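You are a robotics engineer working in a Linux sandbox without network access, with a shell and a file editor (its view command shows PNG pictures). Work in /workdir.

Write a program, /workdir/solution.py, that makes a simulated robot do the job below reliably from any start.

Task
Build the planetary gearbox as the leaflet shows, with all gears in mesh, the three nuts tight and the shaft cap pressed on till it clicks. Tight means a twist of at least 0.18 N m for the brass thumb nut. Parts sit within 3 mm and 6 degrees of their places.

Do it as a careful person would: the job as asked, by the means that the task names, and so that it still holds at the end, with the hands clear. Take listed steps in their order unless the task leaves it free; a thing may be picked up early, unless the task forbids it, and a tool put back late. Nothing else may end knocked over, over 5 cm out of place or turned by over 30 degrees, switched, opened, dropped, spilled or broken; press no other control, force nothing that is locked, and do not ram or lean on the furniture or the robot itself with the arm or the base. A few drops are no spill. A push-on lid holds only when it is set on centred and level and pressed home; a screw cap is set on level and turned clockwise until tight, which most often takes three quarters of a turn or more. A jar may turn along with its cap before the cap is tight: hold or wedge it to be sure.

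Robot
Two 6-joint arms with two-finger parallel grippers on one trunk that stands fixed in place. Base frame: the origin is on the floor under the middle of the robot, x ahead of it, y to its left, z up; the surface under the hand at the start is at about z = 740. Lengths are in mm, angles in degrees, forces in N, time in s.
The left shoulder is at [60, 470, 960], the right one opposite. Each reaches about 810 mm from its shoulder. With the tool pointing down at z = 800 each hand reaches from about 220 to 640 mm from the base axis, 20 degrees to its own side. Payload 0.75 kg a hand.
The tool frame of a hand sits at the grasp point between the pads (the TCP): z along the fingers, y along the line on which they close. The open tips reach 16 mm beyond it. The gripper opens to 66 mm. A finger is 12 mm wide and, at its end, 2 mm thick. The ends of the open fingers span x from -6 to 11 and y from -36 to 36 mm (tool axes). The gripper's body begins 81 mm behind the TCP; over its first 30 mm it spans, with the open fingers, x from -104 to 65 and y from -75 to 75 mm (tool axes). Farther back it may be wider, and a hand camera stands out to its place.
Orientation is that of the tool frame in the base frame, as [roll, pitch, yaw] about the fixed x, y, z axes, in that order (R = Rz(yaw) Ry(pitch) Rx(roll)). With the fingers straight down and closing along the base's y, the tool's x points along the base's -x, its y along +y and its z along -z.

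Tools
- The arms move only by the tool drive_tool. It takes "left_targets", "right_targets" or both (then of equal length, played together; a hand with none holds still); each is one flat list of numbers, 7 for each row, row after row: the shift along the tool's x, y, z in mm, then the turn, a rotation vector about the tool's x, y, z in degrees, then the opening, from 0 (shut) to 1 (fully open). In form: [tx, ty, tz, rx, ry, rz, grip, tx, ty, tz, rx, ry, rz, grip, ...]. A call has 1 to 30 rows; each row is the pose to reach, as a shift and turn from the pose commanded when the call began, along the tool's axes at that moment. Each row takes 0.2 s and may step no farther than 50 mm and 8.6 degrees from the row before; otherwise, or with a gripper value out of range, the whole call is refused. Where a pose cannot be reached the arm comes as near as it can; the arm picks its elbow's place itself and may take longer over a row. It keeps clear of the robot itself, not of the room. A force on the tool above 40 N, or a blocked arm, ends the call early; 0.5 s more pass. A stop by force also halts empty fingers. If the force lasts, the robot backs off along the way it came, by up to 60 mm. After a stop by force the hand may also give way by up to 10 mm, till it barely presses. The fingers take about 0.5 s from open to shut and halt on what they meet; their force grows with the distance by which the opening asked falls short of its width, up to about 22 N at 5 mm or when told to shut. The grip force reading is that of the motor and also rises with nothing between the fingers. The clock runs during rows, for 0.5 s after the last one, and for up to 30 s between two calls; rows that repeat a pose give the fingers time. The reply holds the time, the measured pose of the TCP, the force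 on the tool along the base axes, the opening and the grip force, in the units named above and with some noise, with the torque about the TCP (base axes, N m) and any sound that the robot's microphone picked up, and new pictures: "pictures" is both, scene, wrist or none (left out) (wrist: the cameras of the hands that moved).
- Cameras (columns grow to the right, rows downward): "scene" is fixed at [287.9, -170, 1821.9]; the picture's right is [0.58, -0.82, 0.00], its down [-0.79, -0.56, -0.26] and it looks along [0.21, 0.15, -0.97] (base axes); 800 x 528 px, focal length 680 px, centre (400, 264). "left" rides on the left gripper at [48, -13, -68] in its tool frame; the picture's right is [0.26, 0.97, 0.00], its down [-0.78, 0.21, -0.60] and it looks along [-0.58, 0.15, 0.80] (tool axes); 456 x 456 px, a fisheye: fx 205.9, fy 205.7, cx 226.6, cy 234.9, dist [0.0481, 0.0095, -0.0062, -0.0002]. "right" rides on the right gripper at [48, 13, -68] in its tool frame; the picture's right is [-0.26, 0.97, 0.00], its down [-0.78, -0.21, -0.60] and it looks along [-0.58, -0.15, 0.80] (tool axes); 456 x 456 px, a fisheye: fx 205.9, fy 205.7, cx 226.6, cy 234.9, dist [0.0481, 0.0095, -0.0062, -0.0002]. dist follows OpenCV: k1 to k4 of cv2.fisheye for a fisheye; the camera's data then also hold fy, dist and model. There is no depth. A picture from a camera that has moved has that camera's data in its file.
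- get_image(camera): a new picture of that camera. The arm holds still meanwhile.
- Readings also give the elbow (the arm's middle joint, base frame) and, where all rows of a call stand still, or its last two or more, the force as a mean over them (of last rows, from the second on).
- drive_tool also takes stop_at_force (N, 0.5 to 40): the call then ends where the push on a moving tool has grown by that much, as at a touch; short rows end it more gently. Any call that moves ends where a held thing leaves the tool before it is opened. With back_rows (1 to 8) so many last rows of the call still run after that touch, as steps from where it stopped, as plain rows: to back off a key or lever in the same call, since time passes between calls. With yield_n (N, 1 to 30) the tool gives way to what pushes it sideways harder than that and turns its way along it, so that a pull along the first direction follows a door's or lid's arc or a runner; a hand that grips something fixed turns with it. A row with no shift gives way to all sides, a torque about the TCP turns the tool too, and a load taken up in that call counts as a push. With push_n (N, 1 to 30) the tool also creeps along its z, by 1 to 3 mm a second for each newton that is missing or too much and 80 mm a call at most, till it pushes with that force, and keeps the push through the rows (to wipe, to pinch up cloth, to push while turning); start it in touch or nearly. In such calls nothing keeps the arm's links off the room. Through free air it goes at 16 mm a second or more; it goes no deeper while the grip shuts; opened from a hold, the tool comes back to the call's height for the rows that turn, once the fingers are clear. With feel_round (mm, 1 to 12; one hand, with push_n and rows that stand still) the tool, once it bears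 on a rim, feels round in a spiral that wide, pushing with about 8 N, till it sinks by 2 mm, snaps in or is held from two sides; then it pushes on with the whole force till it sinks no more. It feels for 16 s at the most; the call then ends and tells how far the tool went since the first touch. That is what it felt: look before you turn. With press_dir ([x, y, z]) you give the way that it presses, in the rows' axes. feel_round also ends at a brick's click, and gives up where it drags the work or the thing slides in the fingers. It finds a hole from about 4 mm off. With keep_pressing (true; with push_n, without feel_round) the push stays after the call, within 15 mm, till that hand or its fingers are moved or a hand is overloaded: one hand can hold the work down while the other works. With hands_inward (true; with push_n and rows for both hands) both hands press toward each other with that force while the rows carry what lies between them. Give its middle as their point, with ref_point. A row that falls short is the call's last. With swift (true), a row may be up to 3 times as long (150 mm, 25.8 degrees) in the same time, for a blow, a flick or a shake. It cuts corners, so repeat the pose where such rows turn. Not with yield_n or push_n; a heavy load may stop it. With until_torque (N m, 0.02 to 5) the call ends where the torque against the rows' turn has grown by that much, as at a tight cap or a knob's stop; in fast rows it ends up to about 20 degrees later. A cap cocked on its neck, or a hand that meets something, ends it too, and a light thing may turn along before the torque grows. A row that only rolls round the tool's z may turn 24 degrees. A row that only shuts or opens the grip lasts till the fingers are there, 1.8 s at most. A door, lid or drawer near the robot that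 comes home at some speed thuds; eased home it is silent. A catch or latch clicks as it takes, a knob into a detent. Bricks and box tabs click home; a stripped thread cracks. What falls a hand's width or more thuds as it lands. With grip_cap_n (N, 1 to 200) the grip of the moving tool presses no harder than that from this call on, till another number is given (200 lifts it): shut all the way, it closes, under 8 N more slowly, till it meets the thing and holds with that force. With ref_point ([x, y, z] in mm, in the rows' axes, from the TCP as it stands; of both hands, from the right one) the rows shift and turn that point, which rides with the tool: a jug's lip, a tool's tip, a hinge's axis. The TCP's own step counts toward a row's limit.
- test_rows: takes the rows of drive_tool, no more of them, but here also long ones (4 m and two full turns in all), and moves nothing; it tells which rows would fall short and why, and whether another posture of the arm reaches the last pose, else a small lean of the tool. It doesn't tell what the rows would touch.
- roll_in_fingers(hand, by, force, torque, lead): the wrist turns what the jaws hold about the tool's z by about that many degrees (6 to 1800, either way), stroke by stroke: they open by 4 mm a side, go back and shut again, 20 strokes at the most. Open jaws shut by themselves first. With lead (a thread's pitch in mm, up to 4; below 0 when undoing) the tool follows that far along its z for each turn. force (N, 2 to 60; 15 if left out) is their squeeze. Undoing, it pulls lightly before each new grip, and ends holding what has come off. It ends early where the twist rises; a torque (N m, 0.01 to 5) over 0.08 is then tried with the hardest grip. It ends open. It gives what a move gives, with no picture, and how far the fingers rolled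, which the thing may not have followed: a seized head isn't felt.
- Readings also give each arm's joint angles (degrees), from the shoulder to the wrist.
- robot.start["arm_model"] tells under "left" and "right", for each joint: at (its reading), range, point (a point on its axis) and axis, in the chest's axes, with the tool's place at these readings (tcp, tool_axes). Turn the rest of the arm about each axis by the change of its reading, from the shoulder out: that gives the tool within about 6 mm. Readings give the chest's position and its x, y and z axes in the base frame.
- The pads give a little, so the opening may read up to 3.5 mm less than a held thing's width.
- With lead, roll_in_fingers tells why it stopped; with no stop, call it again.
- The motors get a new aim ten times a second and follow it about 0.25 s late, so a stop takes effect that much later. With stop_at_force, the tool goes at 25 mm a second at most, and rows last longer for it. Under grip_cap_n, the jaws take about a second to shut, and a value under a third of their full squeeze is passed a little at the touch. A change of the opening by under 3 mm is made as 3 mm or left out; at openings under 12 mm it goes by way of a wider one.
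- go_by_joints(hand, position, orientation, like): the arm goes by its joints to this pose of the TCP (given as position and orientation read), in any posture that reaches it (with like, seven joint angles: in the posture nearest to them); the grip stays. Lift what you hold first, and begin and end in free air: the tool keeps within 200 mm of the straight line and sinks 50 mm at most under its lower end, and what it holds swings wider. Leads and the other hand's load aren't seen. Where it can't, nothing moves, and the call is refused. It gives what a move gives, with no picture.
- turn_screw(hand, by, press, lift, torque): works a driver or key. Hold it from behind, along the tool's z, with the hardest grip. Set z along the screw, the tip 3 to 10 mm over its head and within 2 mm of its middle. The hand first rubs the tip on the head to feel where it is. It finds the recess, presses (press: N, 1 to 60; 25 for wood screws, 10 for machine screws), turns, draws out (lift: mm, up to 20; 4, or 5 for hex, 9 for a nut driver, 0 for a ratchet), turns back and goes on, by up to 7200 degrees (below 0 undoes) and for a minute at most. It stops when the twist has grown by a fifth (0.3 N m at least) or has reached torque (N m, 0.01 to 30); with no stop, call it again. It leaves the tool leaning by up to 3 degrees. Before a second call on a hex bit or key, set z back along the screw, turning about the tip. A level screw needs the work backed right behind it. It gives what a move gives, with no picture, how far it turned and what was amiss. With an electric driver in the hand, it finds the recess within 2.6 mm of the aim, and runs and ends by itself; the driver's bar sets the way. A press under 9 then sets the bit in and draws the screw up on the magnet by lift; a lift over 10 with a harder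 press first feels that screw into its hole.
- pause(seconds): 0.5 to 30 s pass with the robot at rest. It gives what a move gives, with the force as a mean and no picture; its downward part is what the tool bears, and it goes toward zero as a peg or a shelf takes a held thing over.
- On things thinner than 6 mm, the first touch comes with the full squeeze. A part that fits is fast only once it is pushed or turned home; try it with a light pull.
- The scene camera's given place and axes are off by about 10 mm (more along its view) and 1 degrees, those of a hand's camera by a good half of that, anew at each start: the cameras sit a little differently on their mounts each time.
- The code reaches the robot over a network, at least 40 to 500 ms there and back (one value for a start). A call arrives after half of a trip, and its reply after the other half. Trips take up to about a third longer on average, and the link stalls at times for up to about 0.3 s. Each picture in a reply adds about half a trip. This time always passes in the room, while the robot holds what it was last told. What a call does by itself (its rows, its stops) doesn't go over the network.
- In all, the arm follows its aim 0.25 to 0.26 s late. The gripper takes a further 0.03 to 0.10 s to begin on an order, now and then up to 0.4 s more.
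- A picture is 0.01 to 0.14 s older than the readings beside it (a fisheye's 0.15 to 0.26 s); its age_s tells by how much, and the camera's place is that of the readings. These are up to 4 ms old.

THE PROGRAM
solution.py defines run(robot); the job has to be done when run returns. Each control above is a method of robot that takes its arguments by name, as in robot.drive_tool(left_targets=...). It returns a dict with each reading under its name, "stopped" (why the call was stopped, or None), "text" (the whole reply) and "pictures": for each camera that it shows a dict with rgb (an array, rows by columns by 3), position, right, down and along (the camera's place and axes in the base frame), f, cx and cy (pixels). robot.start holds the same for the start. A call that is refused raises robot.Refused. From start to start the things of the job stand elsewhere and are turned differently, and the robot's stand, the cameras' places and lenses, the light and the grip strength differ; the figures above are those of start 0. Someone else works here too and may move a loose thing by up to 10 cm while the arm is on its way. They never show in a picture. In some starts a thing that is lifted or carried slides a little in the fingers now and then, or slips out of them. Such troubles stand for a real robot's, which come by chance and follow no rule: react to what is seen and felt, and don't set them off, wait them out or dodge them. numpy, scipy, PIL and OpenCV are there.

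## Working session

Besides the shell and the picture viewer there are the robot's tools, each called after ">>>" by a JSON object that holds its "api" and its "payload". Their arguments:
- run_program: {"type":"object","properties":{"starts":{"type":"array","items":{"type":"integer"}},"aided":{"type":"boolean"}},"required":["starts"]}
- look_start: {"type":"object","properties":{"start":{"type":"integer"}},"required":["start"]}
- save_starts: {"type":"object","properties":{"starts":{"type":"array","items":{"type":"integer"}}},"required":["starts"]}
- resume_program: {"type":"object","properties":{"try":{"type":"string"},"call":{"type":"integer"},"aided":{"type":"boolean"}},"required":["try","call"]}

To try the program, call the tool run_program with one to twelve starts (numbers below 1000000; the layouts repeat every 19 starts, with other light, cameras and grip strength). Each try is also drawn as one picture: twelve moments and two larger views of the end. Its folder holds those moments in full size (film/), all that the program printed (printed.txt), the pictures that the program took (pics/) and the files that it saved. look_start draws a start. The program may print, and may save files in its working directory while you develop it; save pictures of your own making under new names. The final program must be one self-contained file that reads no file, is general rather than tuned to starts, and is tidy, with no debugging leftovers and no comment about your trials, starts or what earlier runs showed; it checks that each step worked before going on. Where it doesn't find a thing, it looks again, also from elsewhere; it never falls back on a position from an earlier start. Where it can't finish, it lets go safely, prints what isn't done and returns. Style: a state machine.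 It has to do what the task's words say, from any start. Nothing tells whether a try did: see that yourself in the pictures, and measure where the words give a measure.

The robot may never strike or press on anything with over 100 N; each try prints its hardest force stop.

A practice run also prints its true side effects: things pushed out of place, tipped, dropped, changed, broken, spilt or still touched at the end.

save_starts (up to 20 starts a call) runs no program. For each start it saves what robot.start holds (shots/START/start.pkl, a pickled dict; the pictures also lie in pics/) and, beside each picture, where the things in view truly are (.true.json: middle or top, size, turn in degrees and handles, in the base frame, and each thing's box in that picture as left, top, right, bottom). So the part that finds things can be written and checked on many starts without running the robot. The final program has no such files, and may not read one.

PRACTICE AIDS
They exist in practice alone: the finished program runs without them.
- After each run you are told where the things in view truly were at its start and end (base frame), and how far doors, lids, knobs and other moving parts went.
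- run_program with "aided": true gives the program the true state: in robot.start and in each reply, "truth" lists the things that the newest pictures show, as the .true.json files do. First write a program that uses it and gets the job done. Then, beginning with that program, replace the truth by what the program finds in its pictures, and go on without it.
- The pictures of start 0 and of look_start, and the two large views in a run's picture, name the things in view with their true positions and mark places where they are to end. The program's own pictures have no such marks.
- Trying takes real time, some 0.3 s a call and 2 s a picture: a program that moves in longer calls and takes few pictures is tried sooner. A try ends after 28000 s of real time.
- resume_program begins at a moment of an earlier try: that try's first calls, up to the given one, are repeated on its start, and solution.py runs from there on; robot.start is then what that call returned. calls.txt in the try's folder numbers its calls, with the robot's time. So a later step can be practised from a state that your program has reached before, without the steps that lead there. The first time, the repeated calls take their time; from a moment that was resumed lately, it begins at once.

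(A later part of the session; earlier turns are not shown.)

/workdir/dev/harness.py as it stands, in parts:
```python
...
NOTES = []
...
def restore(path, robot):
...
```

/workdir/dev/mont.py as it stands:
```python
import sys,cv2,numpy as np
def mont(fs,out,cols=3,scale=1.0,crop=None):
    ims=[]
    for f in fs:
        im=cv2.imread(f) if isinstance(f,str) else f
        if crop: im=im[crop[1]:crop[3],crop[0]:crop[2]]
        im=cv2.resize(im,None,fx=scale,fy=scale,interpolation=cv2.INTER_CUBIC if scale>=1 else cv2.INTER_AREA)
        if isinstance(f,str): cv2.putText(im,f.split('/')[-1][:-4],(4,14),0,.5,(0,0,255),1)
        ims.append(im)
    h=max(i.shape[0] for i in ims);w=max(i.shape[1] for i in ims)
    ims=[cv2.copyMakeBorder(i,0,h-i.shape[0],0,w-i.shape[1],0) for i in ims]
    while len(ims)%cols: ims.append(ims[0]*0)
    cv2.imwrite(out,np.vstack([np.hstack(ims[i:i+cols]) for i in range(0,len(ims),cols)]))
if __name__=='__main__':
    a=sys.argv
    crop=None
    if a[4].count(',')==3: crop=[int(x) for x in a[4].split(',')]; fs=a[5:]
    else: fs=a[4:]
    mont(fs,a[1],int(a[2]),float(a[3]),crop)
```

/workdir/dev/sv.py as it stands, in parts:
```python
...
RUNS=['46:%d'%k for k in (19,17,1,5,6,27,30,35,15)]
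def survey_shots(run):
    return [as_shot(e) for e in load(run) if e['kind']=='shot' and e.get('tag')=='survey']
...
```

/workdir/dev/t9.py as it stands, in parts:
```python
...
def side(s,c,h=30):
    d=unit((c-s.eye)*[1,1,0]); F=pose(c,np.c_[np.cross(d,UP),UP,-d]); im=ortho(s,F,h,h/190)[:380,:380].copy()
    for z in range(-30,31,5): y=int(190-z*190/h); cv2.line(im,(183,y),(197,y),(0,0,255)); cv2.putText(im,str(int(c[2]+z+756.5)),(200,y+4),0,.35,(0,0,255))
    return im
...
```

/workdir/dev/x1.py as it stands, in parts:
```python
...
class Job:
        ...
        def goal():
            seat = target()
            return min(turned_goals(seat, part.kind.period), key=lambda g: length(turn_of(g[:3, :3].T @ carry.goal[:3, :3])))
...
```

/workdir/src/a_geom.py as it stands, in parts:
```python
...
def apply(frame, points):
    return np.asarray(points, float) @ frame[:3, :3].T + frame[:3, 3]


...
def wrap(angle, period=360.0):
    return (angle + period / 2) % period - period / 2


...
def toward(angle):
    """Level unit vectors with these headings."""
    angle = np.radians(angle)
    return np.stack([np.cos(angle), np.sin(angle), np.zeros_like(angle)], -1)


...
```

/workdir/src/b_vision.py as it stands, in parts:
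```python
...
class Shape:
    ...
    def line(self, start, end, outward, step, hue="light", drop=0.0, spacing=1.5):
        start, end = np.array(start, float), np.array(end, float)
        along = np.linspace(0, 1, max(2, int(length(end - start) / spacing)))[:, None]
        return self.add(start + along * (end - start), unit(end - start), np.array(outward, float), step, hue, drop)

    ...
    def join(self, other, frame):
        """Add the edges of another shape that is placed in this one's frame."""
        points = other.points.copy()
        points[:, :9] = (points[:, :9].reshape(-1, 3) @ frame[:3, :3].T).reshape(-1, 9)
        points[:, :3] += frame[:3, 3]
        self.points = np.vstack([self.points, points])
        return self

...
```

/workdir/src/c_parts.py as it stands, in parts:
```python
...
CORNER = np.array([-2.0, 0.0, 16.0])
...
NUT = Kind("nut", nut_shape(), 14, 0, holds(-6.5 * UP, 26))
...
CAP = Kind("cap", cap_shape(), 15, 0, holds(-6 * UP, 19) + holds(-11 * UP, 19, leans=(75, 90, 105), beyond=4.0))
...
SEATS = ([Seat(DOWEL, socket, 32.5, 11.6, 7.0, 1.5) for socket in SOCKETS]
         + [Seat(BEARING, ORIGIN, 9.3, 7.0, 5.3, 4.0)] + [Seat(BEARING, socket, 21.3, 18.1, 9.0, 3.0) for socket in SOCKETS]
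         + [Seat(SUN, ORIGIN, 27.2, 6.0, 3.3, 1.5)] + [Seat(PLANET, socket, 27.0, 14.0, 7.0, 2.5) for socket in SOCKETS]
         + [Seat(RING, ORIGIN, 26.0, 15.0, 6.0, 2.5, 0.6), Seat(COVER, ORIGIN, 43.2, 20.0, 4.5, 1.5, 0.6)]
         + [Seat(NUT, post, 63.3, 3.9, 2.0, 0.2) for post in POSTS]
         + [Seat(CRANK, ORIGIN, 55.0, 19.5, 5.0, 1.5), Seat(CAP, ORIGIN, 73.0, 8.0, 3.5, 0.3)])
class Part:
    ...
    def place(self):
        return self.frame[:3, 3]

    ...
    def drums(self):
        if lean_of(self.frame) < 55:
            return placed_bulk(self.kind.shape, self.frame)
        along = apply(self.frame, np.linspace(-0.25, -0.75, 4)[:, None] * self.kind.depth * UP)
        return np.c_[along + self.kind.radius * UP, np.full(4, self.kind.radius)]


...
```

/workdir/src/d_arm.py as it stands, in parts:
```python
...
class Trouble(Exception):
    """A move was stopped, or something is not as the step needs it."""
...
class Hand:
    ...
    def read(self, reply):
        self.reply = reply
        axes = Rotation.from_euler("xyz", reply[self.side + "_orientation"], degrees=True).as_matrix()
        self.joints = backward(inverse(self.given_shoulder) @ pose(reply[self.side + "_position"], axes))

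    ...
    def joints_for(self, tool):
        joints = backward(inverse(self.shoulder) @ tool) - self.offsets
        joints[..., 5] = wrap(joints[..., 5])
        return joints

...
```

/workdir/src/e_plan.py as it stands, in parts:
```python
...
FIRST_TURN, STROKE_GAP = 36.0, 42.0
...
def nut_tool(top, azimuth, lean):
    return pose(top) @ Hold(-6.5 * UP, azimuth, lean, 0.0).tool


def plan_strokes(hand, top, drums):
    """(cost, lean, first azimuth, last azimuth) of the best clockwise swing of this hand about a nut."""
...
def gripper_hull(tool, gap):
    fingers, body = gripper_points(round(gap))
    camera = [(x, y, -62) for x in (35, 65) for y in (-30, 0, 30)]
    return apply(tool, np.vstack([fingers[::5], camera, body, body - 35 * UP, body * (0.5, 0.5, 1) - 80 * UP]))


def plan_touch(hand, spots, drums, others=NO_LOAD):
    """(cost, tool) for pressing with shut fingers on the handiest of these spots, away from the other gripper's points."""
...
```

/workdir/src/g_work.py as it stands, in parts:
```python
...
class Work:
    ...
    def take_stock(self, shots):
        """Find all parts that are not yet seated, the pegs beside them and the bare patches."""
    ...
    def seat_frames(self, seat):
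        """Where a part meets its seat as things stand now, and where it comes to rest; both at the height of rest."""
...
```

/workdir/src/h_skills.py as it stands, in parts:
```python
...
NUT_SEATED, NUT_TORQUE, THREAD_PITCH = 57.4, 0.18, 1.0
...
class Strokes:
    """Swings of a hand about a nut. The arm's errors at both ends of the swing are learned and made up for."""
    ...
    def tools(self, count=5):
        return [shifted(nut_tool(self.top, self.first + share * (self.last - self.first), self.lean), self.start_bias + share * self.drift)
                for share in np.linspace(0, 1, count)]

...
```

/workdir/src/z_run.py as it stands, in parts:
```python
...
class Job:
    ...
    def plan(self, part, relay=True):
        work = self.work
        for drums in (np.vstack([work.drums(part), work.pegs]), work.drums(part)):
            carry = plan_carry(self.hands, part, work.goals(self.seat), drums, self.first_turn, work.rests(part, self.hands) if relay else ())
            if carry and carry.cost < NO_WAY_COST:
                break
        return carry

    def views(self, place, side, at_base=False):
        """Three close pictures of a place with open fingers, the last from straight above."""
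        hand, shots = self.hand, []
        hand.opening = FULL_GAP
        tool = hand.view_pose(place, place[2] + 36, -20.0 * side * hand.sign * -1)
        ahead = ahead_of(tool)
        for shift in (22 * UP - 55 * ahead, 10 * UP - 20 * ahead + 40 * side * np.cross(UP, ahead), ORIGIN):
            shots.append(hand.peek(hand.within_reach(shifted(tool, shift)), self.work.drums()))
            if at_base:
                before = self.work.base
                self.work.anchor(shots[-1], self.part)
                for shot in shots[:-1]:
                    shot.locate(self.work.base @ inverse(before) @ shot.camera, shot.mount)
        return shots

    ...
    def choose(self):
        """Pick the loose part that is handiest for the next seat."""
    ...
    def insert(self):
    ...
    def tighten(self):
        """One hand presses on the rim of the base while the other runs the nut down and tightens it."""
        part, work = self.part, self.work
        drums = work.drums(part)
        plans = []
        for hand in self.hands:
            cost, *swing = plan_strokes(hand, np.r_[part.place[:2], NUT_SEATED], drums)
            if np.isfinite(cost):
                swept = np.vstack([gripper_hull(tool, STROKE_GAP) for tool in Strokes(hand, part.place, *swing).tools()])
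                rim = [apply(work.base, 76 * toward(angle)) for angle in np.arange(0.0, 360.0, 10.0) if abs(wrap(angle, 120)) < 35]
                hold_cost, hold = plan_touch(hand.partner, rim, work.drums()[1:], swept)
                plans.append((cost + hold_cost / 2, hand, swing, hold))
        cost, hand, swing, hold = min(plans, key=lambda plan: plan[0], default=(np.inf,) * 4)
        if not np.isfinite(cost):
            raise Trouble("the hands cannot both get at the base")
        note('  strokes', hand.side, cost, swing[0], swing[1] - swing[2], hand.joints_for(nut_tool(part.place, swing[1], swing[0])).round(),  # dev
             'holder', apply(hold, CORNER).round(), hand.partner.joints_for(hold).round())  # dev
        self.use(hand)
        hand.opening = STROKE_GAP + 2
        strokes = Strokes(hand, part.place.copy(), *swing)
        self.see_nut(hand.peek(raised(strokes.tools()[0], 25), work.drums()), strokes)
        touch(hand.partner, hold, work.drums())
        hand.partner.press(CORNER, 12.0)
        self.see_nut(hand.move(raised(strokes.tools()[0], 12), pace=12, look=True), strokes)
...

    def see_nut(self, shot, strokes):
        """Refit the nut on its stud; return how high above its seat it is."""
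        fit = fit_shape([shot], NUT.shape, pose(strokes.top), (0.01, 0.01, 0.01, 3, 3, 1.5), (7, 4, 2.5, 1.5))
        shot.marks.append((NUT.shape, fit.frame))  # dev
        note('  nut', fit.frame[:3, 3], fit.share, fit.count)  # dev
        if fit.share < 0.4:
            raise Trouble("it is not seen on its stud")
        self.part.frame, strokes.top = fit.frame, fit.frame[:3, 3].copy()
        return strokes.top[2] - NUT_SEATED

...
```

```bash
cd /workdir && cat build.py dev/harness.py dev/lib.py dev/sv.py dev/sv1.py dev/show.py dev/y1.py nt.sh; ls runs | tail -30; ls runs/046_start19
```

```text
import sys,glob,re
# build.py            -> final solution.py (dev lines stripped)
# build.py dev [f...] -> with the logging harness and the given scripts (main(robot) overrides the state machine)
src=''.join(open(f).read() for f in sorted(glob.glob('/workdir/src/[a-z]_*.py')))
if len(sys.argv)>1:
    src+=open('/workdir/dev/harness.py').read()+''.join('\n'+open(f).read() for f in sys.argv[2:])
else: src=re.sub(r'.*# dev\n','',src)
compile(src,'solution.py','exec'); open('/workdir/solution.py','w').write(src); print(len(src.split('\n')),'lines')


# ---------------- development harness ----------------
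import pickle, os, time, traceback
np.set_printoptions(precision=2, suppress=True, linewidth=200)
LOG = []
NOTES = []


def note(*a):
    NOTES.append('%4d ' % Spy.calls + ' '.join(str(np.round(x, 2)) if isinstance(x, (float, np.ndarray, np.floating)) else str(x) for x in a))


class Spy:
    calls = 0
    truth = None

    def __init__(self, robot):
        self.robot = robot
        self.start = robot.start
        self.Refused = robot.Refused
        Spy.truth = robot.start.get('truth')

    def __getattr__(self, name):
        if name.startswith('__'):
        def call(**k):
            r = getattr(self.robot, name)(**k)
            Spy.calls += 1
            if r.get('truth'):
                Spy.truth = r['truth']
            LOG.append(dict(kind='call', n=Spy.calls, name=name, k=k, r={a: b for a, b in r.items() if a != 'pictures'}))
            return r
        return call


_shot = Hand.shot


def settle_entry(e):
    e['marks'] = [apply(m[1], edges_in_view(e['shot'], *m)[:, :3]).astype(np.float32) if isinstance(m, tuple) else m for m in e['marks']]
    del e['shot']


def _logged(self, reply=None):
    s = _shot(self, reply)
    s.n = Spy.calls
    LOG.append(dict(kind='shot', n=Spy.calls, side=self.side, jpg=cv2.imencode('.jpg', s.rgb.astype(np.uint8), [cv2.IMWRITE_JPEG_QUALITY, 97, cv2.IMWRITE_JPEG_SAMPLING_FACTOR, cv2.IMWRITE_JPEG_SAMPLING_FACTOR_444])[1], joints=s.joints, gap=s.gap,
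                    camera=s.camera, mount=s.mount, truth=Spy.truth, marks=[], shot=s))
    s.marks = LOG[-1]['marks']
    for e in [e for e in LOG if 'shot' in e][:-24]:
        settle_entry(e)
    return s


Hand.shot = _logged


def checkpoint(name, state):
    hands = [h for h in (state.values() if isinstance(state, dict) else vars(state).values()) if isinstance(h, Hand)]
    for h in (state.get('hands', []) if isinstance(state, dict) else getattr(state, 'hands', [])):
        hands.append(h)

    class P(pickle.Pickler):
        def persistent_id(self, o):
            if isinstance(o, Spy):
                return 'robot'
            if isinstance(o, Lens):
                return 'lens'
            if isinstance(o, Seat):
                return 'seat %d' % SEATS.index(o)
            if isinstance(o, Kind):
                return 'class ' + [k for k, v in globals().items() if v is o][0]
            if isinstance(o, type) and o.__name__ in globals() and globals()[o.__name__] is o and o.__module__ == __name__:
                return 'class ' + o.__name__
    with open(f'cp_{name}.pkl', 'wb') as f:
        P(f).dump((Spy.calls, state))


def restore(path, robot):
    lens = Lens(pickle.load(open('/workdir/shots/0/start.pkl', 'rb'))['pictures']['left'])

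    class U(pickle.Unpickler):
        def persistent_load(self, i):
            return robot if i == 'robot' else lens if i == 'lens' else SEATS[int(i[5:])] if i.startswith('seat') else globals()[i[6:]]
    Spy.calls, state = U(open(path, 'rb')).load()
    return state


def truths(name):
    th = Spy.truth['things'] if isinstance(Spy.truth, dict) else Spy.truth
    return [t for t in th if name in t['name']]


STOP_AT = 99


class Enough(Exception):
    pass


def dev_hook(job, state):
    name = state.__name__
    if name in ('choose', 'tighten', 'press_cap', 'search', 'finish', 'survey'):
        checkpoint(f'{Spy.calls}_{name}', job)
        flush()
    if name == 'choose' and job.step >= STOP_AT:
        raise Enough()


def flush():
    open('notes.txt', 'w').write('\n'.join(NOTES) + '\n')


def main(robot):
    job = Job(robot)
    job.run(job.calibrate)


def run(robot):
    t0 = time.time()
    try:
        main(Spy(robot))
    except Enough:
        pass
    except Exception:
        NOTES.append(traceback.format_exc())
        print(traceback.format_exc()[-600:])
    for e in LOG:
        if 'shot' in e:
            settle_entry(e)
    pickle.dump(LOG, open('log.pkl', 'wb'))
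    open('notes.txt', 'w').write('\n'.join(NOTES) + '\n')
    print('calls', Spy.calls, 'real', round(time.time() - t0), 'cpu', round(time.process_time()))
import sys,pickle,time,glob,os
sys.path.insert(0,'/workdir/dev')
for f in sorted(glob.glob('/workdir/src/[a-y]_*.py')): exec(compile(open(f).read(),f,'exec'))
from mont import mont
np.set_printoptions(precision=2,suppress=True,linewidth=200)
def rpy(o): return Rotation.from_euler('xyz',o,degrees=True).as_matrix()
def campose(p): return pose(p['position'],Rotation.from_matrix(np.array([p[k] for k in ('right','down','along')]).T).as_matrix())
SHO={'left':np.array([60,470,960.]),'right':np.array([60,-470,960.])}
def old_shots(run,side):
    L=pickle.load(open(run+'/log.pkl','rb'))
    E=[e for e in L if e['kind']=='pic' and e['side']==side and e['cam']==side]
    C=[inverse(pose(e['r'][side+'_position'],rpy(e['r'][side+'_orientation'])))@campose(e['pic']) for e in E]
    M=pose(np.mean([c[:3,3] for c in C],0),Rotation.from_matrix([c[:3,:3] for c in C]).mean().as_matrix())
    lens=Lens(E[0]['pic']); S=[]
    for e in E:
        s=Shot(e['pic']['rgb'],lens,backward(shifted(campose(e['pic'])@inverse(M),-SHO[side])),e['r'][side+'_finger_gap']); s.read=campose(e['pic'])@inverse(M); s.e=e; S.append(s)
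    return S,M
def draw(shot,items=(),scale=2,crop=None,gam=.65,mask=False,text=''):
    """items: list of point arrays (world) or (shape,frame)"""
    im=(255*(np.clip(shot.rgb[...,::-1],0,255)/255)**gam).astype(np.uint8)
    if mask: im[(shot.free>0)&(shot.free<1.5)]=(255,0,255)
    x0,y0,x1,y1=(0,0,456,456)
    if crop is not None:
        c=shot.pixels(np.array(crop[0],float)).round().astype(int); h=crop[1]; c=np.clip(c,h,456-h); x0,y0,x1,y1=c[0]-h,c[1]-h,c[0]+h,c[1]+h
    im=cv2.resize(im[y0:y1,x0:x1],None,fx=scale,fy=scale,interpolation=cv2.INTER_CUBIC)
    cols=[(0,0,255),(0,255,0),(255,0,255),(0,255,255),(255,255,0)]
    for k,it in enumerate(items):
        P=apply(it[1],edges_in_view(shot,*it)[:,:3]) if isinstance(it,tuple) else np.atleast_2d(it)
        for u in shot.pixels(P):
            p=((u-(x0,y0)+.5)*scale-.5); cv2.circle(im,(int(p[0]*8),int(p[1]*8)),7,cols[k%5],-1,cv2.LINE_AA,3)
    cv2.putText(im,str(text),(4,14),0,.5,(0,255,255),1)
    return im
_lens=[]
def load(run):
    if not os.path.isdir(run): run=glob.glob(f'/workdir/runs/{run}')[0] if '_start' in run else glob.glob('/workdir/runs/%03d_start%s'%(int(run.split(':')[0]),run.split(':')[1]))[0]
    L=pickle.load(open(run+'/log.pkl','rb'))
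    if not _lens: _lens.append(Lens(pickle.load(open('/workdir/shots/0/start.pkl','rb'))['pictures']['left']))
    return L
def as_shot(e):
    s=Shot(cv2.imdecode(e['jpg'],1),_lens[0],e['joints'],e['gap']); s.locate(e['camera'],e['mount']); s.n=e['n']; s.e=e; s.side=e['side']; s.marks=[]; return s
def shots_of(run,lo=0,hi=1e9): return [as_shot(e) for e in load(run) if e['kind']=='shot' and lo<=e['n']<=hi]

def ortho(shot,frame,reach,step,gam=.8,shape=None):
    G=level_grid(np.zeros(3),reach,step); px=shot.pixels(apply(frame,G)).astype(np.float32)
    im=(255*(np.clip(cv2.remap(shot.rgb,px,None,cv2.INTER_CUBIC),0,255)[...,::-1]/255)**gam).astype(np.uint8).copy()
    if shape is not None:
        P=edges_in_view(shot,shape,frame)[:,:3]; e=apply(inverse(frame),shot.eye); P=e+(P-e)*(e[2]/(e[2]-P[:,2:]))
        for p in (P[:,:2]+reach)/step: cv2.circle(im,(int(p[0]*8),int(p[1]*8)),8,(0,0,0) if im[int(np.clip(p[1],0,len(im)-1)),int(np.clip(p[0],0,len(im)-1)),2]>200 else (0,0,255),-1,cv2.LINE_AA,3)
    return im[::-1].copy()
def groups(build):
    ids=[]; old=Shape.add
    def add(self,places,*a,**k):
        ids.extend([sys._getframe(1).f_code.co_name[0]+str(round(float(np.linalg.norm(places-places.mean(0),axis=1).mean()),1))+'@%d'%np.hypot(*places.mean(0)[:2])]*len(places)); return old(self,places,*a,**k)
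    Shape.add=add; sh=build(); Shape.add=old; return sh,ids
def residuals(shots,build,frames):
    sh,ids=groups(build); out={}
    for s,F in zip(shots,frames):
        eye=apply(inverse(F),s.eye); P=sh.points.copy(); P[:,2]-=(((eye-P[:,:3])*P[:,6:9]).sum(1)>0)*P[:,9]
        ok=s.sees(apply(F,P[:,:3]),3.5)&~hidden_by(sh.solids,eye,P[:,:3]); rows,m,w=edge_equations(s,P[ok],inverse(s.camera)@F,3)
        mm=m/np.maximum((rows[:,3:]*P[ok,6:9]).sum(1),.1)
        for i,a,b in zip(np.array(ids)[ok],mm,w):
            if b>.2: out.setdefault(str(i),[]).append(a)
    return {k:'%.2f/%.2f'%(np.median(v),np.median(abs(v-np.median(v)))) for k,v in out.items()}
from lib import *
RUNS=['46:%d'%k for k in (19,17,1,5,6,27,30,35,15)]
def survey_shots(run):
    return [as_shot(e) for e in load(run) if e['kind']=='shot' and e.get('tag')=='survey']
def all_truth(run):
    T={}
    for e in load(run):
        t=e.get('truth') if e['kind']!='call' else e['r'].get('truth')
        if t:
            for th in (t['things'] if isinstance(t,dict) else t): T[(th['name'],)+tuple(np.round(th['centre']))]=th
    return list(T.values())
OFF={1:(50,0),4:(50,0),5:(0,100),7:(0,100),11:(0,100),14:(0,100),16:(0,100),6:(50,-50)}
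def origin(run): return np.array([525,10,758.])+np.r_[OFF.get(int(run.split(':')[1])%19,(0,0)),0]
NAMES={'dowel':DOWEL,'planet':PLANET,'bearing':BEARING,'sun':SUN,'ring gear':RING,'cover':COVER,'crank':CRANK,'nut':NUT,'cap':CAP}
def true_parts(run):
    O=origin(run); out=[]
    for t in all_truth(run):
        k=[v for n,v in NAMES.items() if n in t['name']]
        if not k: continue
        k=k[0]; top=np.array(t['centre'],float)-O
        top[2]+={DOWEL:15,PLANET:7,BEARING:3.5,SUN:-9,RING:7,COVER:5,CRANK:-8.5,NUT:7,CAP:7.5}[k]
        if k is COVER: top[0]+=19
        if k is CRANK: top-=16.5*toward(t['yaw'])
        out.append((k,top,t['tilt']))
    return out
from sv import *
COUNT={DOWEL:3,BEARING:4,SUN:1,PLANET:3,RING:1,COVER:1,NUT:3,CRANK:1,CAP:1}
for run in RUNS:
    S=survey_shots(run); T=true_parts(run); taken=placed_bulk(BASE_SHAPE,np.eye(4)); t0=time.time(); line=[]
    for k in LOOKS:
        F=sight(k,S,ORIGIN,520,taken); o=[]
        for i,(sc,f) in enumerate(F[:COUNT[k]+1]):
            d=min([length((t[1]-f[:3,3])[:2]) for t in T if t[0] is k],default=99)
            o.append(('|' if i==COUNT[k] else '')+'%.2f'%sc+(':%d'%d if d<25 else '@%d,%d'%tuple(f[:2,3]))+('/%d'%yaw_of(f) if k.period>60 and i==0 else ''))
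            if i<COUNT[k]: taken=np.vstack([taken,placed_bulk(k.shape,f)])
        line.append(k.name[:3]+' '+' '.join(o))
    print(run,'%.0fs'%(time.time()-t0),'; '.join(line))
# show.py run:start cols scale crop(0=full) n1 n2 n3-n4 ...
from lib import *
a=sys.argv; L=[e for e in load(a[1]) if e['kind']=='shot']; ims=[]
for t in a[5:]:
    lo,hi=(map(int,t.split('-')) if '-' in t else (int(t),int(t)))
    for e in L:
        if lo<=e['n']<=hi:
            s=as_shot(e); h=int(a[4])
            ims.append(draw(s,[] if os.environ.get('RAW') else e['marks'],float(a[3]),(apply(s.tool,[3,0,10.]),h) if h else None,text=e['n']))
mont(ims,'/workdir/v/a.png',int(a[2]),1)
SURVEY_SPOTS = ((-40, 60), (-170, 60), (-170, 230), (-150, 400), (-30, 420), (-40, 240), (80, 400), (80, 230), (70, 70))
def main(robot):
    hands = [Hand(robot, 'left'), Hand(robot, 'right')]
    hands[0].partner, hands[1].partner = hands[1], hands[0]
    for hand in hands:
        hand.move(hand.park_pose(), pace=45)
    for hand in hands:
        calibrate(hand, 0)
        for x, y in SURVEY_SPOTS:
            shot = hand.travel(hand.view_pose((x, hand.sign * y), 125), placed_bulk(BASE_SHAPE, np.eye(4)), look=True)
            LOG[-1]['tag'] = 'survey'
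        hand.move(hand.park_pose(), pace=45)
    r = robot.get_image(camera='scene')
    LOG.append(dict(kind='scene', pic=r['pictures']['scene'], truth=r.get('truth')))
    checkpoint('cal', dict(hands=hands))
#!/bin/bash
# nt.sh RUN START [width]
grep -v -e ' base ' -e seated -e 'in hand' -e ' near ' -e ' level ' /workdir/runs/$(printf %03d $1)_start$2/notes.txt | cut -c1-${3:-300}
044_start1
044_start12
044_start14
044_start15
044_start17
044_start5
044_start6
044_start7
045_start15
045_start17
045_start19
045_start21
045_start22
045_start23
045_start27
045_start28
045_start29
045_start30
045_start32
045_start37
046_start1
046_start14
046_start15
046_start17
046_start19
046_start27
046_start30
046_start35
046_start5
046_start6
calls.txt
cp_cal.pkl
film
film.png
log.pkl
notes.txt
pics
printed.txt
solution.py
```

```bash
cd /workdir && cat > dev/off.py <<'EOF'
import sys,pickle,time,glob,os
sys.path.insert(0,'/workdir/dev')
for f in sorted(glob.glob('/workdir/src/[a-z]_*.py'))+['/workdir/dev/harness.py']: exec(compile(open(f).read(),f,'exec'))
exec(open('/workdir/dev/lib.py').read().split("'exec'))\n",1)[1])
exec(open('/workdir/dev/sv.py').read().split("\n",1)[1])
def rundir(run): return glob.glob('/workdir/runs/%03d_start%s'%(int(run.split(':')[0]),run.split(':')[1]))[0]
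def cps(run): return sorted(glob.glob(rundir(run)+'/cp_*'),key=lambda f:int(f.split('cp_')[1].split('_')[0]))
def cp(run,n): return restore(glob.glob(rundir(run)+'/cp_%s*'%(n if isinstance(n,str) else '%d_'%n))[0],None)
def flushnotes():
    print('\n'.join(NOTES)); NOTES.clear()
EOF
cat > dev/p1.py <<'EOF'
from off import *
def seat_it(job,part):
    w=job.work; mouth,rest=w.seat_frames(job.seat); part.frame=rest; part.seat=job.seat
for run in (sys.argv[1:] or RUNS):
    job=Job.__new__(Job); job.hands=cp(run,'cal')['hands']; job.work=w=Work(); job.step=job.setbacks=0
    t0=time.time(); w.take_stock(survey_shots(run)); NOTES.clear()
    print(run,'stock %.1fs'%(time.time()-t0),len(w.pegs),'pegs')
    for job.step in range(len(SEATS)):
        t0=time.time(); job.choose(); part=job.part; line=[]; t1=time.time()
        p0=part.place.copy()
        for k in range(4):
            c=job.plan(part)
            if c is None: line.append('NONE'); break
            h=c.hand
            line.append('%s %.1f lean %d w%d %s %s'%(h.side[0],c.cost,c.hold.lean,c.hold.width,h.joints_for(part.frame@c.hold.tool).round()[1:].astype(int),h.joints_for(c.goal@c.hold.tool).round()[1:].astype(int))+(' ->%d,%d'%tuple(c.goal[:2,3]) if c.relay else ''))
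            part.frame=c.goal
            if not c.relay: break
        g=part.frame; seat_it(job,part)
        print('  %-7s %4d %4d %.1f %.1fs'%(part.kind.name[:7],*p0[:2],t1-t0,time.time()-t1),' | '.join(line))
EOF
cd dev && python3 p1.py 46:19 46:5
```

```text
46:19 stock 6.3s 753 pegs
  dowel     20  140 0.6 0.2s l 3.7 lean 33 w8 [ 44  85  41  28 124] [ 60  49  16  41 161]
  dowel    -38  140 0.5 0.3s l 3.8 lean 33 w8 [ 39  96  54  29 102] [ 49  71  35  36 129]
  dowel    -94  140 0.2 0.3s l 4.1 lean 28 w8 [ 33 105  47  27 109] [ 60  47  17  48 156]
  bearing  -16  210 1.3 0.3s l 4.9 lean 28 w22 [ 38  99  44  27 114] [ 58  53  17  45 156]
  bearing  -16  270 0.8 0.3s l 3.0 lean 33 w22 [ 38 102  59  37  79] [ 61  48  19  43 156]
  bearing  -16  330 0.7 0.4s l 3.0 lean 28 w22 [ 33 109  54  27  95] [ 52  64  28  46 131]
  bearing  -16  390 0.3 0.3s l 3.1 lean 28 w22 [ 32 111  56  28  89] [ 60  47  17  49 156]
  sun gea  114  200 0.2 0.2s l 2.4 lean 37 w14 [  50   71  -30   30 -125] [  52   64  -25   34 -131]
  planet  -148  134 1.3 0.3s r 5.2 lean 37 w39 [  61   53  -19   29 -149] [  61   48  -27   39 -133]
  planet   -80  196 1.0 0.3s l 3.6 lean 33 w39 [ 35 108 -55  35 -69] [  49   71  -27   37 -123]
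  planet   -86  386 0.9 3.8s l 11.8 lean 28 w39 [ 27 123  62  32  68] [ 36 101  46  26 110] ->-170,50 | r 2.8 lean 33 w39 [ 50  75  39  34 111] [ 49  70  29  33 131]
  ring ge  118  350 0.8 0.8s l 7.0 lean 37 w12 [ 43  92  61  25 100] [ 49  73  43  33 121]
  cover     94 -328 0.0 0.0s r 4.0 lean 28 w16 [  39   95  -28   19 -135] [  60   44  -26   60 -113]
  nut      -90 -150 0.5 0.2s l 5.5 lean 44 w26 [  66   45  -20   29 -145] [  45   77  -44   26 -113]
  nut      -90 -216 0.3 0.2s r 3.2 lean 28 w26 [ 32 111  51  28  83] [ 51  58  28  56 113]
  nut     -132 -284 0.1 0.1s r 3.8 lean 33 w26 [ 30 119  53  42  51] [ 58  46  32  59 112]
  crank    160 -116 0.1 0.1s r 10.3 lean 50 w14 [ 67  44  39  23 132] [51 67 59 33 99]
  cap      -82 -450 0.2 0.2s r 4.0 lean 28 w19 [ 25 124  56  31  63] [ 55  48  15  51 149]
46:5 stock 5.7s 470 pegs
  dowel     20  140 0.6 0.2s l 3.8 lean 33 w8 [  38   98  -52   27 -100] [  46   77  -26   28 -143]
  dowel    -38  140 0.4 0.2s l 4.2 lean 28 w8 [  32  108  -47   27 -101] [  39   90  -30   30 -130]
  dowel    -94  140 0.2 0.2s l 4.5 lean 28 w8 [ 27 118  51  27  83] [ 45  77  22  37 131]
  bearing  -16  210 1.2 0.2s l 5.2 lean 28 w22 [ 33 108  46  28  92] [ 43  83   9  28 160]
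  bearing  -16  270 0.8 0.2s l 3.1 lean 28 w22 [ 32 111 -53  28 -88] [  48   71  -20   37 -147]
  bearing  -16  330 0.6 0.3s l 3.2 lean 28 w22 [ 31 113  50  27  86] [ 39  90  26  32 125]
  bearing  -16  390 0.3 0.3s l 3.2 lean 28 w22 [ 31 112  49  28  84] [ 44  80  16  33 145]
  sun gea  114  202 0.2 0.2s l 2.5 lean 33 w14 [  45   80  -36   31 -125] [  41   85  -35   29 -128]
  planet   -90  192 1.0 0.2s l 3.9 lean 28 w39 [ 27 121  55  27  73] [ 49  69  19  40 136]
  planet  -174  170 0.8 0.2s l 4.8 lean 28 w39 [ 28 119 -41  48 -47] [  40   87  -34   36 -116]
  planet   -86  386 0.7 0.7s l 4.7 lean 28 w39 [ 24 127 -66  27 -67] [ 57  52 -32  69 -91]
  ring ge  176  344 0.8 0.9s l 5.0 lean 33 w12 [ 50  74  21  28 141] [ 38  93  32  23 127]
  cover     96 -328 0.0 0.1s r 17.6 lean 41 w16 [ 45  91 -68  23 -83] [58 62 52 49 91] ->10,-140 | l 2.5 lean 33 w16 [ 57  61  17  34 145] [ 39  87  38  39 103]
  nut      -90 -216 0.6 0.2s l 4.0 lean 41 w26 [ 64  49  37  41 116] [48 69 44 61 82]
  nut     -162 -254 0.3 0.2s l 5.6 lean 44 w26 [ 66  47  44  45 104] [51 66 42 79 64]
  nut      -86 -316 0.2 0.7s r 10.1 lean 28 w26 [ 32 111  53  28  88] [ 52  68  27  39 132] ->-40,-130 | l 2.3 lean 37 w26 [ 54  67  33  31 124] [ 59  45  33  59 109]
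  crank    110 -150 0.1 0.1s r 5.6 lean 41 w14 [ 59  57  32  28 139] [ 58  47  18  36 159]
  cap     -126 -458 0.1 0.1s r 7.0 lean 47 w19 [ 43  98 -34  76 -28] [  64   38  -14   33 -156]
```

```bash
cd /workdir && python3 - <<'EOF'
import re
p='src/z_run.py'; s=open(p).read()
s=s.replace('''        drums = work.drums(part)
        plans = []
        for hand in self.hands:
            cost, *swing = plan_strokes(hand, np.r_[part.place[:2], NUT_SEATED], drums)
            if np.isfinite(cost):
                swept = np.vstack([gripper_hull(tool, STROKE_GAP) for tool in Strokes(hand, part.place, *swing).tools()])
                rim = [apply(work.base, 76 * toward(angle)) for angle in np.arange(0.0, 360.0, 10.0) if abs(wrap(angle, 120)) < 35]
                hold_cost, hold = plan_touch(hand.partner, rim, work.drums()[1:], swept)
                plans.append((cost + hold_cost / 2, hand, swing, hold))
        cost, hand, swing, hold = min(plans, key=lambda plan: plan[0], default=(np.inf,) * 4)
        if not np.isfinite(cost):
            raise Trouble("the hands cannot both get at the base")
''','''        cost, hand, swing, hold = self.plan_tightening()
''')
s=s.replace('''    def see_nut(self''','''    def plan_tightening(self):
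        """(cost, the hand that turns the nut, its swing, the pose in which the other hand holds the base down)"""
        part, work, plans = self.part, self.work, []
        rim = [apply(work.base, 76 * toward(angle)) for angle in np.arange(0.0, 360.0, 10.0) if abs(wrap(angle, 120)) < 35]
        for hand in self.hands:
            cost, *swing = plan_strokes(hand, np.r_[part.place[:2], NUT_SEATED], work.drums(part))
            if np.isfinite(cost):
                swept = np.vstack([gripper_hull(tool, STROKE_GAP) for tool in Strokes(hand, part.place, *swing).tools()])
                hold_cost, hold = plan_touch(hand.partner, rim, work.drums()[1:], swept)
                plans.append((cost + hold_cost / 2, hand, swing, hold))
        best = min(plans, key=lambda plan: plan[0], default=(np.inf,))
        if not np.isfinite(best[0]):
            raise Trouble("the hands cannot both get at the base")
        return best

    def see_nut(self''')
s=s.replace("-20.0 * side * hand.sign * -1","-20.0 * side * hand.sign")
open(p,'w').write(s)
p='dev/p1.py'; s=open(p).read()
s=s.replace("        print('  %-7s","""        if part.kind is NUT:
            t2=time.time(); c,h,sw,hold=job.plan_tightening(); line.append('\\n       TIGHT %.1fs %s %.1f lean %d span %d %s hold %s %s'%(time.time()-t2,h.side,c,sw[0],sw[1]-sw[2],h.joints_for(nut_tool(part.place,sw[1],sw[0])).round(),apply(hold,CORNER).round(),h.partner.joints_for(hold).round()))
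        if part.kind is CAP: line.append('\\n       PRESS %s'%[round(plan_touch(h,[part.place],w.drums(part))[0],1) for h in job.hands])
        if os.environ.get('ALL') or len(line)>1 or c is None or c.cost>8: print('  %-7s""")
s=s.replace("c,h,sw,hold=job","cc,h,sw,hold=job").replace("h.side,c,sw","h.side,cc,sw")
open(p,'w').write(s)
EOF
cd dev && python3 p1.py
```

```text
46:19 stock 5.6s 753 pegs
  planet   -86  386 0.9 3.8s l 11.8 lean 28 w39 [ 27 123  62  32  68] [ 36 101  46  26 110] ->-170,50 | r 2.8 lean 33 w39 [ 50  75  39  34 111] [ 49  70  29  33 131]
  nut      -90 -150 0.5 2.3s l 5.5 lean 44 w26 [  66   45  -20   29 -145] [  45   77  -44   26 -113] | 
       TIGHT 2.2s left 13.4 lean 37 span 46 [ -37.   45.   73.  -13.   28. -152.] hold [-49. -58.   0.] [32. 54. 74. 61. 50. 72.]
  nut      -90 -216 0.3 2.8s r 3.2 lean 28 w26 [ 32 111  51  28  83] [ 51  58  28  56 113] | 
       TIGHT 2.6s left 13.5 lean 33 span 46 [-61.  51.  59.  39.  62. 101.] hold [ -0. -76.   0.] [28. 58. 65. 58. 52. 77.]
  nut     -132 -284 0.1 2.4s r 3.8 lean 33 w26 [ 30 119  53  42  51] [ 58  46  32  59 112] | 
       TIGHT 2.3s right 14.0 lean 33 span 46 [  42.   47.   67.  -10.   31. -162.] hold [ 0. 76.  0.] [-27.  57.  66. -55.  55. -72.]
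  crank    160 -116 0.1 0.1s r 10.3 lean 50 w14 [ 67  44  39  23 132] [51 67 59 33 99]
  cap      -82 -450 0.2 0.2s r 4.0 lean 28 w19 [ 25 124  56  31  63] [ 55  48  15  51 149] | 
       PRESS [np.float64(1.9), np.float64(1.9)]
46:17 stock 5.8s 593 pegs
  planet   -86  310 0.7 0.7s l 11.4 lean 28 w39 [ 26 123 -63  24 -71] [  66   33  -26   63 -120]
  ring ge  166  334 0.7 0.7s l 11.0 lean 28 w12 [ 51  70  12  30 153] [ 49  68  22  38 131]
  cover     96 -330 0.0 0.1s r 12.3 lean 33 w16 [ 62  51 -36  69 -81] [ 65  36  12  49 160]
  nut      -90 -216 0.5 2.7s r 10.2 lean 28 w26 [ 32 111  50  29  90] [ 39  94  36  29 116] ->-90,-100 | l 2.3 lean 33 w26 [  59   56  -22   34 -146] [  44   72  -17   30 -155] | 
       TIGHT 1.3s left 13.2 lean 33 span 46 [ -35.   45.   71.  -21.   31. -149.] hold [-13. -75.   0.] [32. 50. 81. 65. 34. 85.]
  nut     -148 -258 0.3 3.0s r 3.6 lean 28 w26 [ 26 124  57  31  68] [ 53  53  27  62 113] | 
       TIGHT 2.8s right 13.5 lean 33 span 46 [  52.   42.   77.  -11.   30. -160.] hold [ 0. 76.  0.] [-26.  55.  71. -61.  50. -74.]
  nut      -92 -386 0.1 2.6s r 3.8 lean 33 w26 [ 29 119  54  43  54] [ 61  39  31  65 115] | 
       TIGHT 2.4s right 14.2 lean 37 span 46 [  41.   47.   69.  -10.   28. -163.] hold [ 0. 76.  0.] [-26.  55.  71. -61.  50. -74.]
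  cap      -66 -332 0.1 0.2s r 3.5 lean 28 w19 [ 28 118  56  27  82] [ 57  44  12  54 155] | 
       PRESS [np.float64(1.6), np.float64(1.9)]
46:1 stock 5.9s 431 pegs
  planet  -156  152 1.4 0.2s l 8.3 lean 44 w39 [58 65 32 87 44] [ 64  46  30  32 134]
  planet   -86  386 0.9 3.3s l 11.4 lean 28 w39 [ 30 114  49  31  75] [ 35 103  42  27  99] ->-180,90 | r 2.7 lean 37 w39 [ 58  59  38  36 119] [ 57  56  34  39 124]
  cover     96 -328 0.0 0.0s r 8.7 lean 37 w16 [  45   87  -44   16 -122] [  68   32  -32   61 -116]
  nut      -90 -150 0.4 1.0s l 9.6 lean 47 w26 [  70   40  -15   23 -164] [  49   71  -44   18 -128] | 
       TIGHT 0.9s left 15.4 lean 41 span 38 [ -33.   50.   66.  -19.   24. -157.] hold [-49. -58.   0.] [29. 61. 57. 53. 55. 82.]
  nut      -90 -216 0.2 2.1s r 2.9 lean 33 w26 [ 36 105 -58  28 -83] [  48   65  -13   35 -156] | 
       TIGHT 2.0s right 13.7 lean 37 span 46 [  49.   46.   71.  -12.   27. -161.] hold [ 0. 76.  0.] [-23.  64.  53. -57.  56. -82.]
  nut     -152 -408 0.1 1.1s r 5.8 lean 44 w26 [ 36 112  52  59  34] [ 64  39  44  54 108] | 
       TIGHT 1.0s right 17.3 lean 44 span 38 [ 27.  66.  36.  44.  57. 108.] hold [-13.  75.   0.] [-27.  53.  74. -64.  34. -88.]
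  cap     -146 -322 0.1 0.1s r 4.1 lean 37 w19 [ 33 112 -51  49 -48] [  58   44  -13   42 -157] | 
       PRESS [np.float64(2.2), np.float64(2.6)]
46:5 stock 6.1s 470 pegs
  cover     96 -328 0.0 0.1s r 17.6 lean 41 w16 [ 45  91 -68  23 -83] [58 62 52 49 91] ->10,-140 | l 2.5 lean 33 w16 [ 57  61  17  34 145] [ 39  87  38  39 103]
  nut      -90 -216 0.6 1.1s l 4.0 lean 41 w26 [ 64  49  37  41 116] [48 69 44 61 82] | 
       TIGHT 0.9s left 14.2 lean 33 span 46 [-40.  51.  59.  33.  68.  87.] hold [ -0. -76.   0.] [ 37.  64.  53.  56.  40. 102.]
  nut     -162 -254 0.3 2.9s l 5.6 lean 44 w26 [ 66  47  44  45 104] [51 66 42 79 64] | 
       TIGHT 2.7s left 14.1 lean 28 span 46 [-51.  36.  86.  31.  50.  96.] hold [ -0. -76.   0.] [ 37.  64.  53.  56.  40. 102.]
  nut      -86 -316 0.2 3.1s r 10.1 lean 28 w26 [ 32 111  53  28  88] [ 52  68  27  39 132] ->-40,-130 | l 2.3 lean 37 w26 [ 54  67  33  31 124] [ 59  45  33  59 109] | 
       TIGHT 2.4s right 21.5 lean 50 span 30 [  46.   56.   58.  -12.   17. -160.] hold [ 0. 76.  0.] [-15.  48.  87. -68.  50. -63.]
  cap     -126 -458 0.1 0.2s r 7.0 lean 47 w19 [ 43  98 -34  76 -28] [  64   38  -14   33 -156] | 
       PRESS [np.float64(1.6), np.float64(6.8)]
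46:6 stock 6.1s 414 pegs
  dowel    -36  140 0.1 0.1s l 8.4 lean 50 w8 [61 59 59 63 74] [ 67  43  40  27 133]
  bearing  -14  270 0.6 1.4s l 9.2 lean 33 w22 [ 42  92  49  27 104] [ 49  77  39  31 118] ->-80,90 | r 2.3 lean 37 w22 [  61   54  -28   36 -126] [  60   50   -8   33 -159]
  planet   -84  310 0.5 1.5s l 11.2 lean 28 w39 [ 33 109 -47  25 -93] [  47   79  -14   28 -151] ->-170,20 | r 2.9 lean 33 w39 [45 86 50 35 99] [ 48  72  20  28 156]
  nut      -90 -150 0.5 3.4s r 16.2 lean 28 w26 [ 37 100  47  29 102] [ 35 103  49  29  99] ->-160,-80 | l 7.5 lean 47 w26 [  61   59  -51   28 -107] [  55   59   -9   20 -164] | 
       TIGHT 1.5s left 19.9 lean 47 span 30 [ -38.   55.   59.   -9.   20. -165.] hold [ -0. -76.   0.] [20. 60. 60. 61. 55. 81.]
  nut      -90 -214 0.3 2.1s r 3.0 lean 28 w26 [ 33 108  53  27  93] [ 50  59  32  57 113] | 
       TIGHT 1.9s right 13.6 lean 33 span 46 [  45.   41.   80.   -8.   27. -159.] hold [-13.  75.   0.] [-32.  59.  62. -57.  37. -92.]
  nut     -136 -304 0.1 1.0s r 5.1 lean 37 w26 [ 39 100  42  64  44] [ 59  46  40  57 112] | 
       TIGHT 0.9s right 14.1 lean 37 span 46 [  34.   48.   68.   -6.   28. -163.] hold [-13.  75.   0.] [-32.  59.  62. -57.  37. -92.]
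  cap      -86 -432 0.1 0.2s r 3.6 lean 28 w19 [ 29 117  58  29  78] [ 55  47  16  51 157] | 
       PRESS [np.float64(3.8), np.float64(1.9)]
46:27 stock 6.6s 656 pegs
  planet   -86  386 0.8 4.1s l 12.0 lean 28 w39 [ 26 124  57  31  62] [ 36 101  42  28 100] ->-170,50 | r 2.9 lean 33 w39 [ 51  74  41  37 105] [ 49  71  30  33 129]
  ring ge  168  332 0.6 0.7s l 11.3 lean 28 w12 [ 53  65  11  37 154] [ 51  64  20  43 133]
  nut      -90 -150 0.5 2.7s l 5.0 lean 44 w26 [  66   47  -26   28 -149] [  45   78  -50   26 -117] | 
       TIGHT 2.6s left 13.4 lean 37 span 46 [ -35.   45.   73.  -21.   29. -153.] hold [-49. -58.   0.] [31. 54. 74. 62. 50. 70.]
  nut      -90 -216 0.3 3.2s r 3.2 lean 28 w26 [ 31 113 -51  26 -85] [  43   73  -10   35 -159] | 
       TIGHT 3.1s right 13.5 lean 33 span 46 [  53.   41.   79.  -16.   27. -153.] hold [ 0. 76.  0.] [-25.  57.  67. -60.  55. -78.]
  nut     -148 -348 0.1 2.9s r 4.2 lean 33 w26 [ 26 127 -52  41 -43] [  48   67  -14   34 -154] | 
       TIGHT 2.7s right 14.0 lean 37 span 46 [  42.   46.   72.  -16.   25. -155.] hold [ 0. 76.  0.] [-25.  57.  67. -60.  55. -78.]
  crank    168 -134 0.1 0.1s r 8.9 lean 44 w14 [ 68  40  15  27 161] [ 48  68  41  27 124]
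  cap     -132 -400 0.2 0.2s r 4.4 lean 28 w19 [ 22 131 -54  33 -52] [  56   47  -15   52 -146] | 
       PRESS [np.float64(1.8), np.float64(1.9)]
46:30 stock 6.8s 557 pegs
  cover     96 -328 0.0 0.2s r 18.2 lean 41 w16 [ 44  92 -74  20 -76] [57 65 50 44 92] ->10,-140 | l 2.5 lean 33 w16 [ 56  62  21  31 145] [ 39  87  41  37 103]
  nut      -90 -216 0.6 1.3s l 6.4 lean 33 w26 [  62   50  -10   34 -163] [  36   88  -32   28 -127] | 
       TIGHT 1.0s left 14.1 lean 33 span 46 [-42.  51.  61.  35.  66.  87.] hold [ -0. -76.   0.] [ 39.  63.  55.  54.  36. 103.]
  nut      -90 -260 0.3 3.1s r 6.8 lean 44 w26 [ 41 100  65  45  58] [ 67  32  40  55 116] | 
       TIGHT 2.8s left 14.1 lean 28 span 46 [-53.  38.  83.  32.  53.  91.] hold [ -0. -76.   0.] [ 39.  63.  55.  54.  36. 103.]
  nut      -88 -322 0.2 3.2s r 10.3 lean 28 w26 [ 31 112  51  27  86] [ 50  73  25  33 135] ->-90,-100 | l 2.4 lean 33 w26 [ 47  81  40  30 112] [ 60  41  30  61 114] | 
       TIGHT 2.6s right 21.1 lean 47 span 30 [  48.   56.   57.  -12.   18. -161.] hold [ 0. 76.  0.] [-15.  47.  89. -67.  48. -59.]
  cap     -252 -278 0.2 0.3s l 3.0 lean 37 w19 [  62   52  -36   41 -117] [  36   88  -42   29 -112] | 
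       PRESS [np.float64(1.6), np.float64(5.6)]
46:35 stock 6.0s 412 pegs
  cover     94 -328 0.0 0.1s r 12.4 lean 33 w16 [  45   86  -38   26 -119] [61 53 39 53 98] ->20,-140 | l 2.5 lean 33 w16 [ 58  59  18  33 147] [ 39  87  40  38 102]
  nut      -90 -216 0.5 1.1s l 2.9 lean 37 w26 [  62   51  -30   36 -132] [  37   89  -45   28 -112] | 
       TIGHT 0.9s left 14.3 lean 33 span 46 [-41.  51.  60.  34.  68.  86.] hold [ -0. -76.   0.] [37. 63. 53. 57. 39. 95.]
  nut      -90 -150 0.4 2.9s l 4.5 lean 28 w26 [  64   44  -30   62 -103] [  30   98  -26   27 -136] | 
       TIGHT 2.7s left 14.2 lean 28 span 46 [-52.  37.  85.  32.  52.  93.] hold [ -0. -76.   0.] [37. 63. 53. 57. 39. 95.]
  nut     -156 -310 0.3 3.6s r 10.7 lean 28 w26 [ 26 123 -59  25 -76] [  54   63  -23   43 -128] ->-30,-130 | l 2.3 lean 37 w26 [ 55  67  31  28 130] [ 59  46  35  59 108] | 
       TIGHT 2.5s right 21.8 lean 50 span 30 [ 36.  66.  38.  50.  45. 108.] hold [ 0. 76.  0.] [-15.  47.  88. -68.  49. -59.]
  cap      -54 -434 0.1 0.1s r 6.2 lean 47 w19 [53 75 38 86 35] [ 63  40  16  30 159] | 
       PRESS [np.float64(1.6), np.float64(6.3)]
46:15 stock 5.6s 391 pegs
  planet   -86  386 0.7 3.7s l 12.0 lean 28 w39 [ 26 123  58  31  63] [ 39  96  39  28 110] ->-190,10 | r 2.9 lean 33 w39 [ 43  90  47  28 101] [ 50  69  29  35 128]
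  ring ge  172  334 0.4 0.5s l 18.1 lean 28 w12 [  59   54   -6   40 -169] [ 52  64  22  43 134]
  nut      -90 -150 0.6 3.7s r 10.7 lean 28 w26 [ 34 105  44  23 105] [ 41  91  35  29 116] ->-80,-90 | l 2.3 lean 37 w26 [ 59  58  28  32 136] [ 54  55  38  55 105] | 
       TIGHT 1.3s left 13.4 lean 37 span 46 [ -36.   45.   73.  -16.   27. -157.] hold [-13. -75.   0.] [32. 49. 82. 67. 33. 80.]
  nut     -148 -256 0.3 2.8s r 3.8 lean 28 w26 [ 26 123  56  33  62] [ 51  57  28  57 111] | 
       TIGHT 2.6s right 13.4 lean 33 span 46 [  53.   42.   78.  -13.   29. -159.] hold [ 0. 76.  0.] [-26.  57.  67. -58.  54. -77.]
  nut     -112 -328 0.1 2.5s r 4.0 lean 33 w26 [ 27 123 -61  37 -54] [  48   65  -11   35 -161] | 
       TIGHT 2.3s right 13.4 lean 37 span 46 [ 29.  62.  40.  38.  65. 102.] hold [ 0. 76.  0.] [-26.  57.  67. -58.  54. -77.]
  cap     -102 -486 0.1 0.2s r 4.2 lean 28 w19 [ 24 126  54  35  56] [ 55  48  11  51 157] | 
       PRESS [np.float64(1.8), np.float64(1.9)]
```

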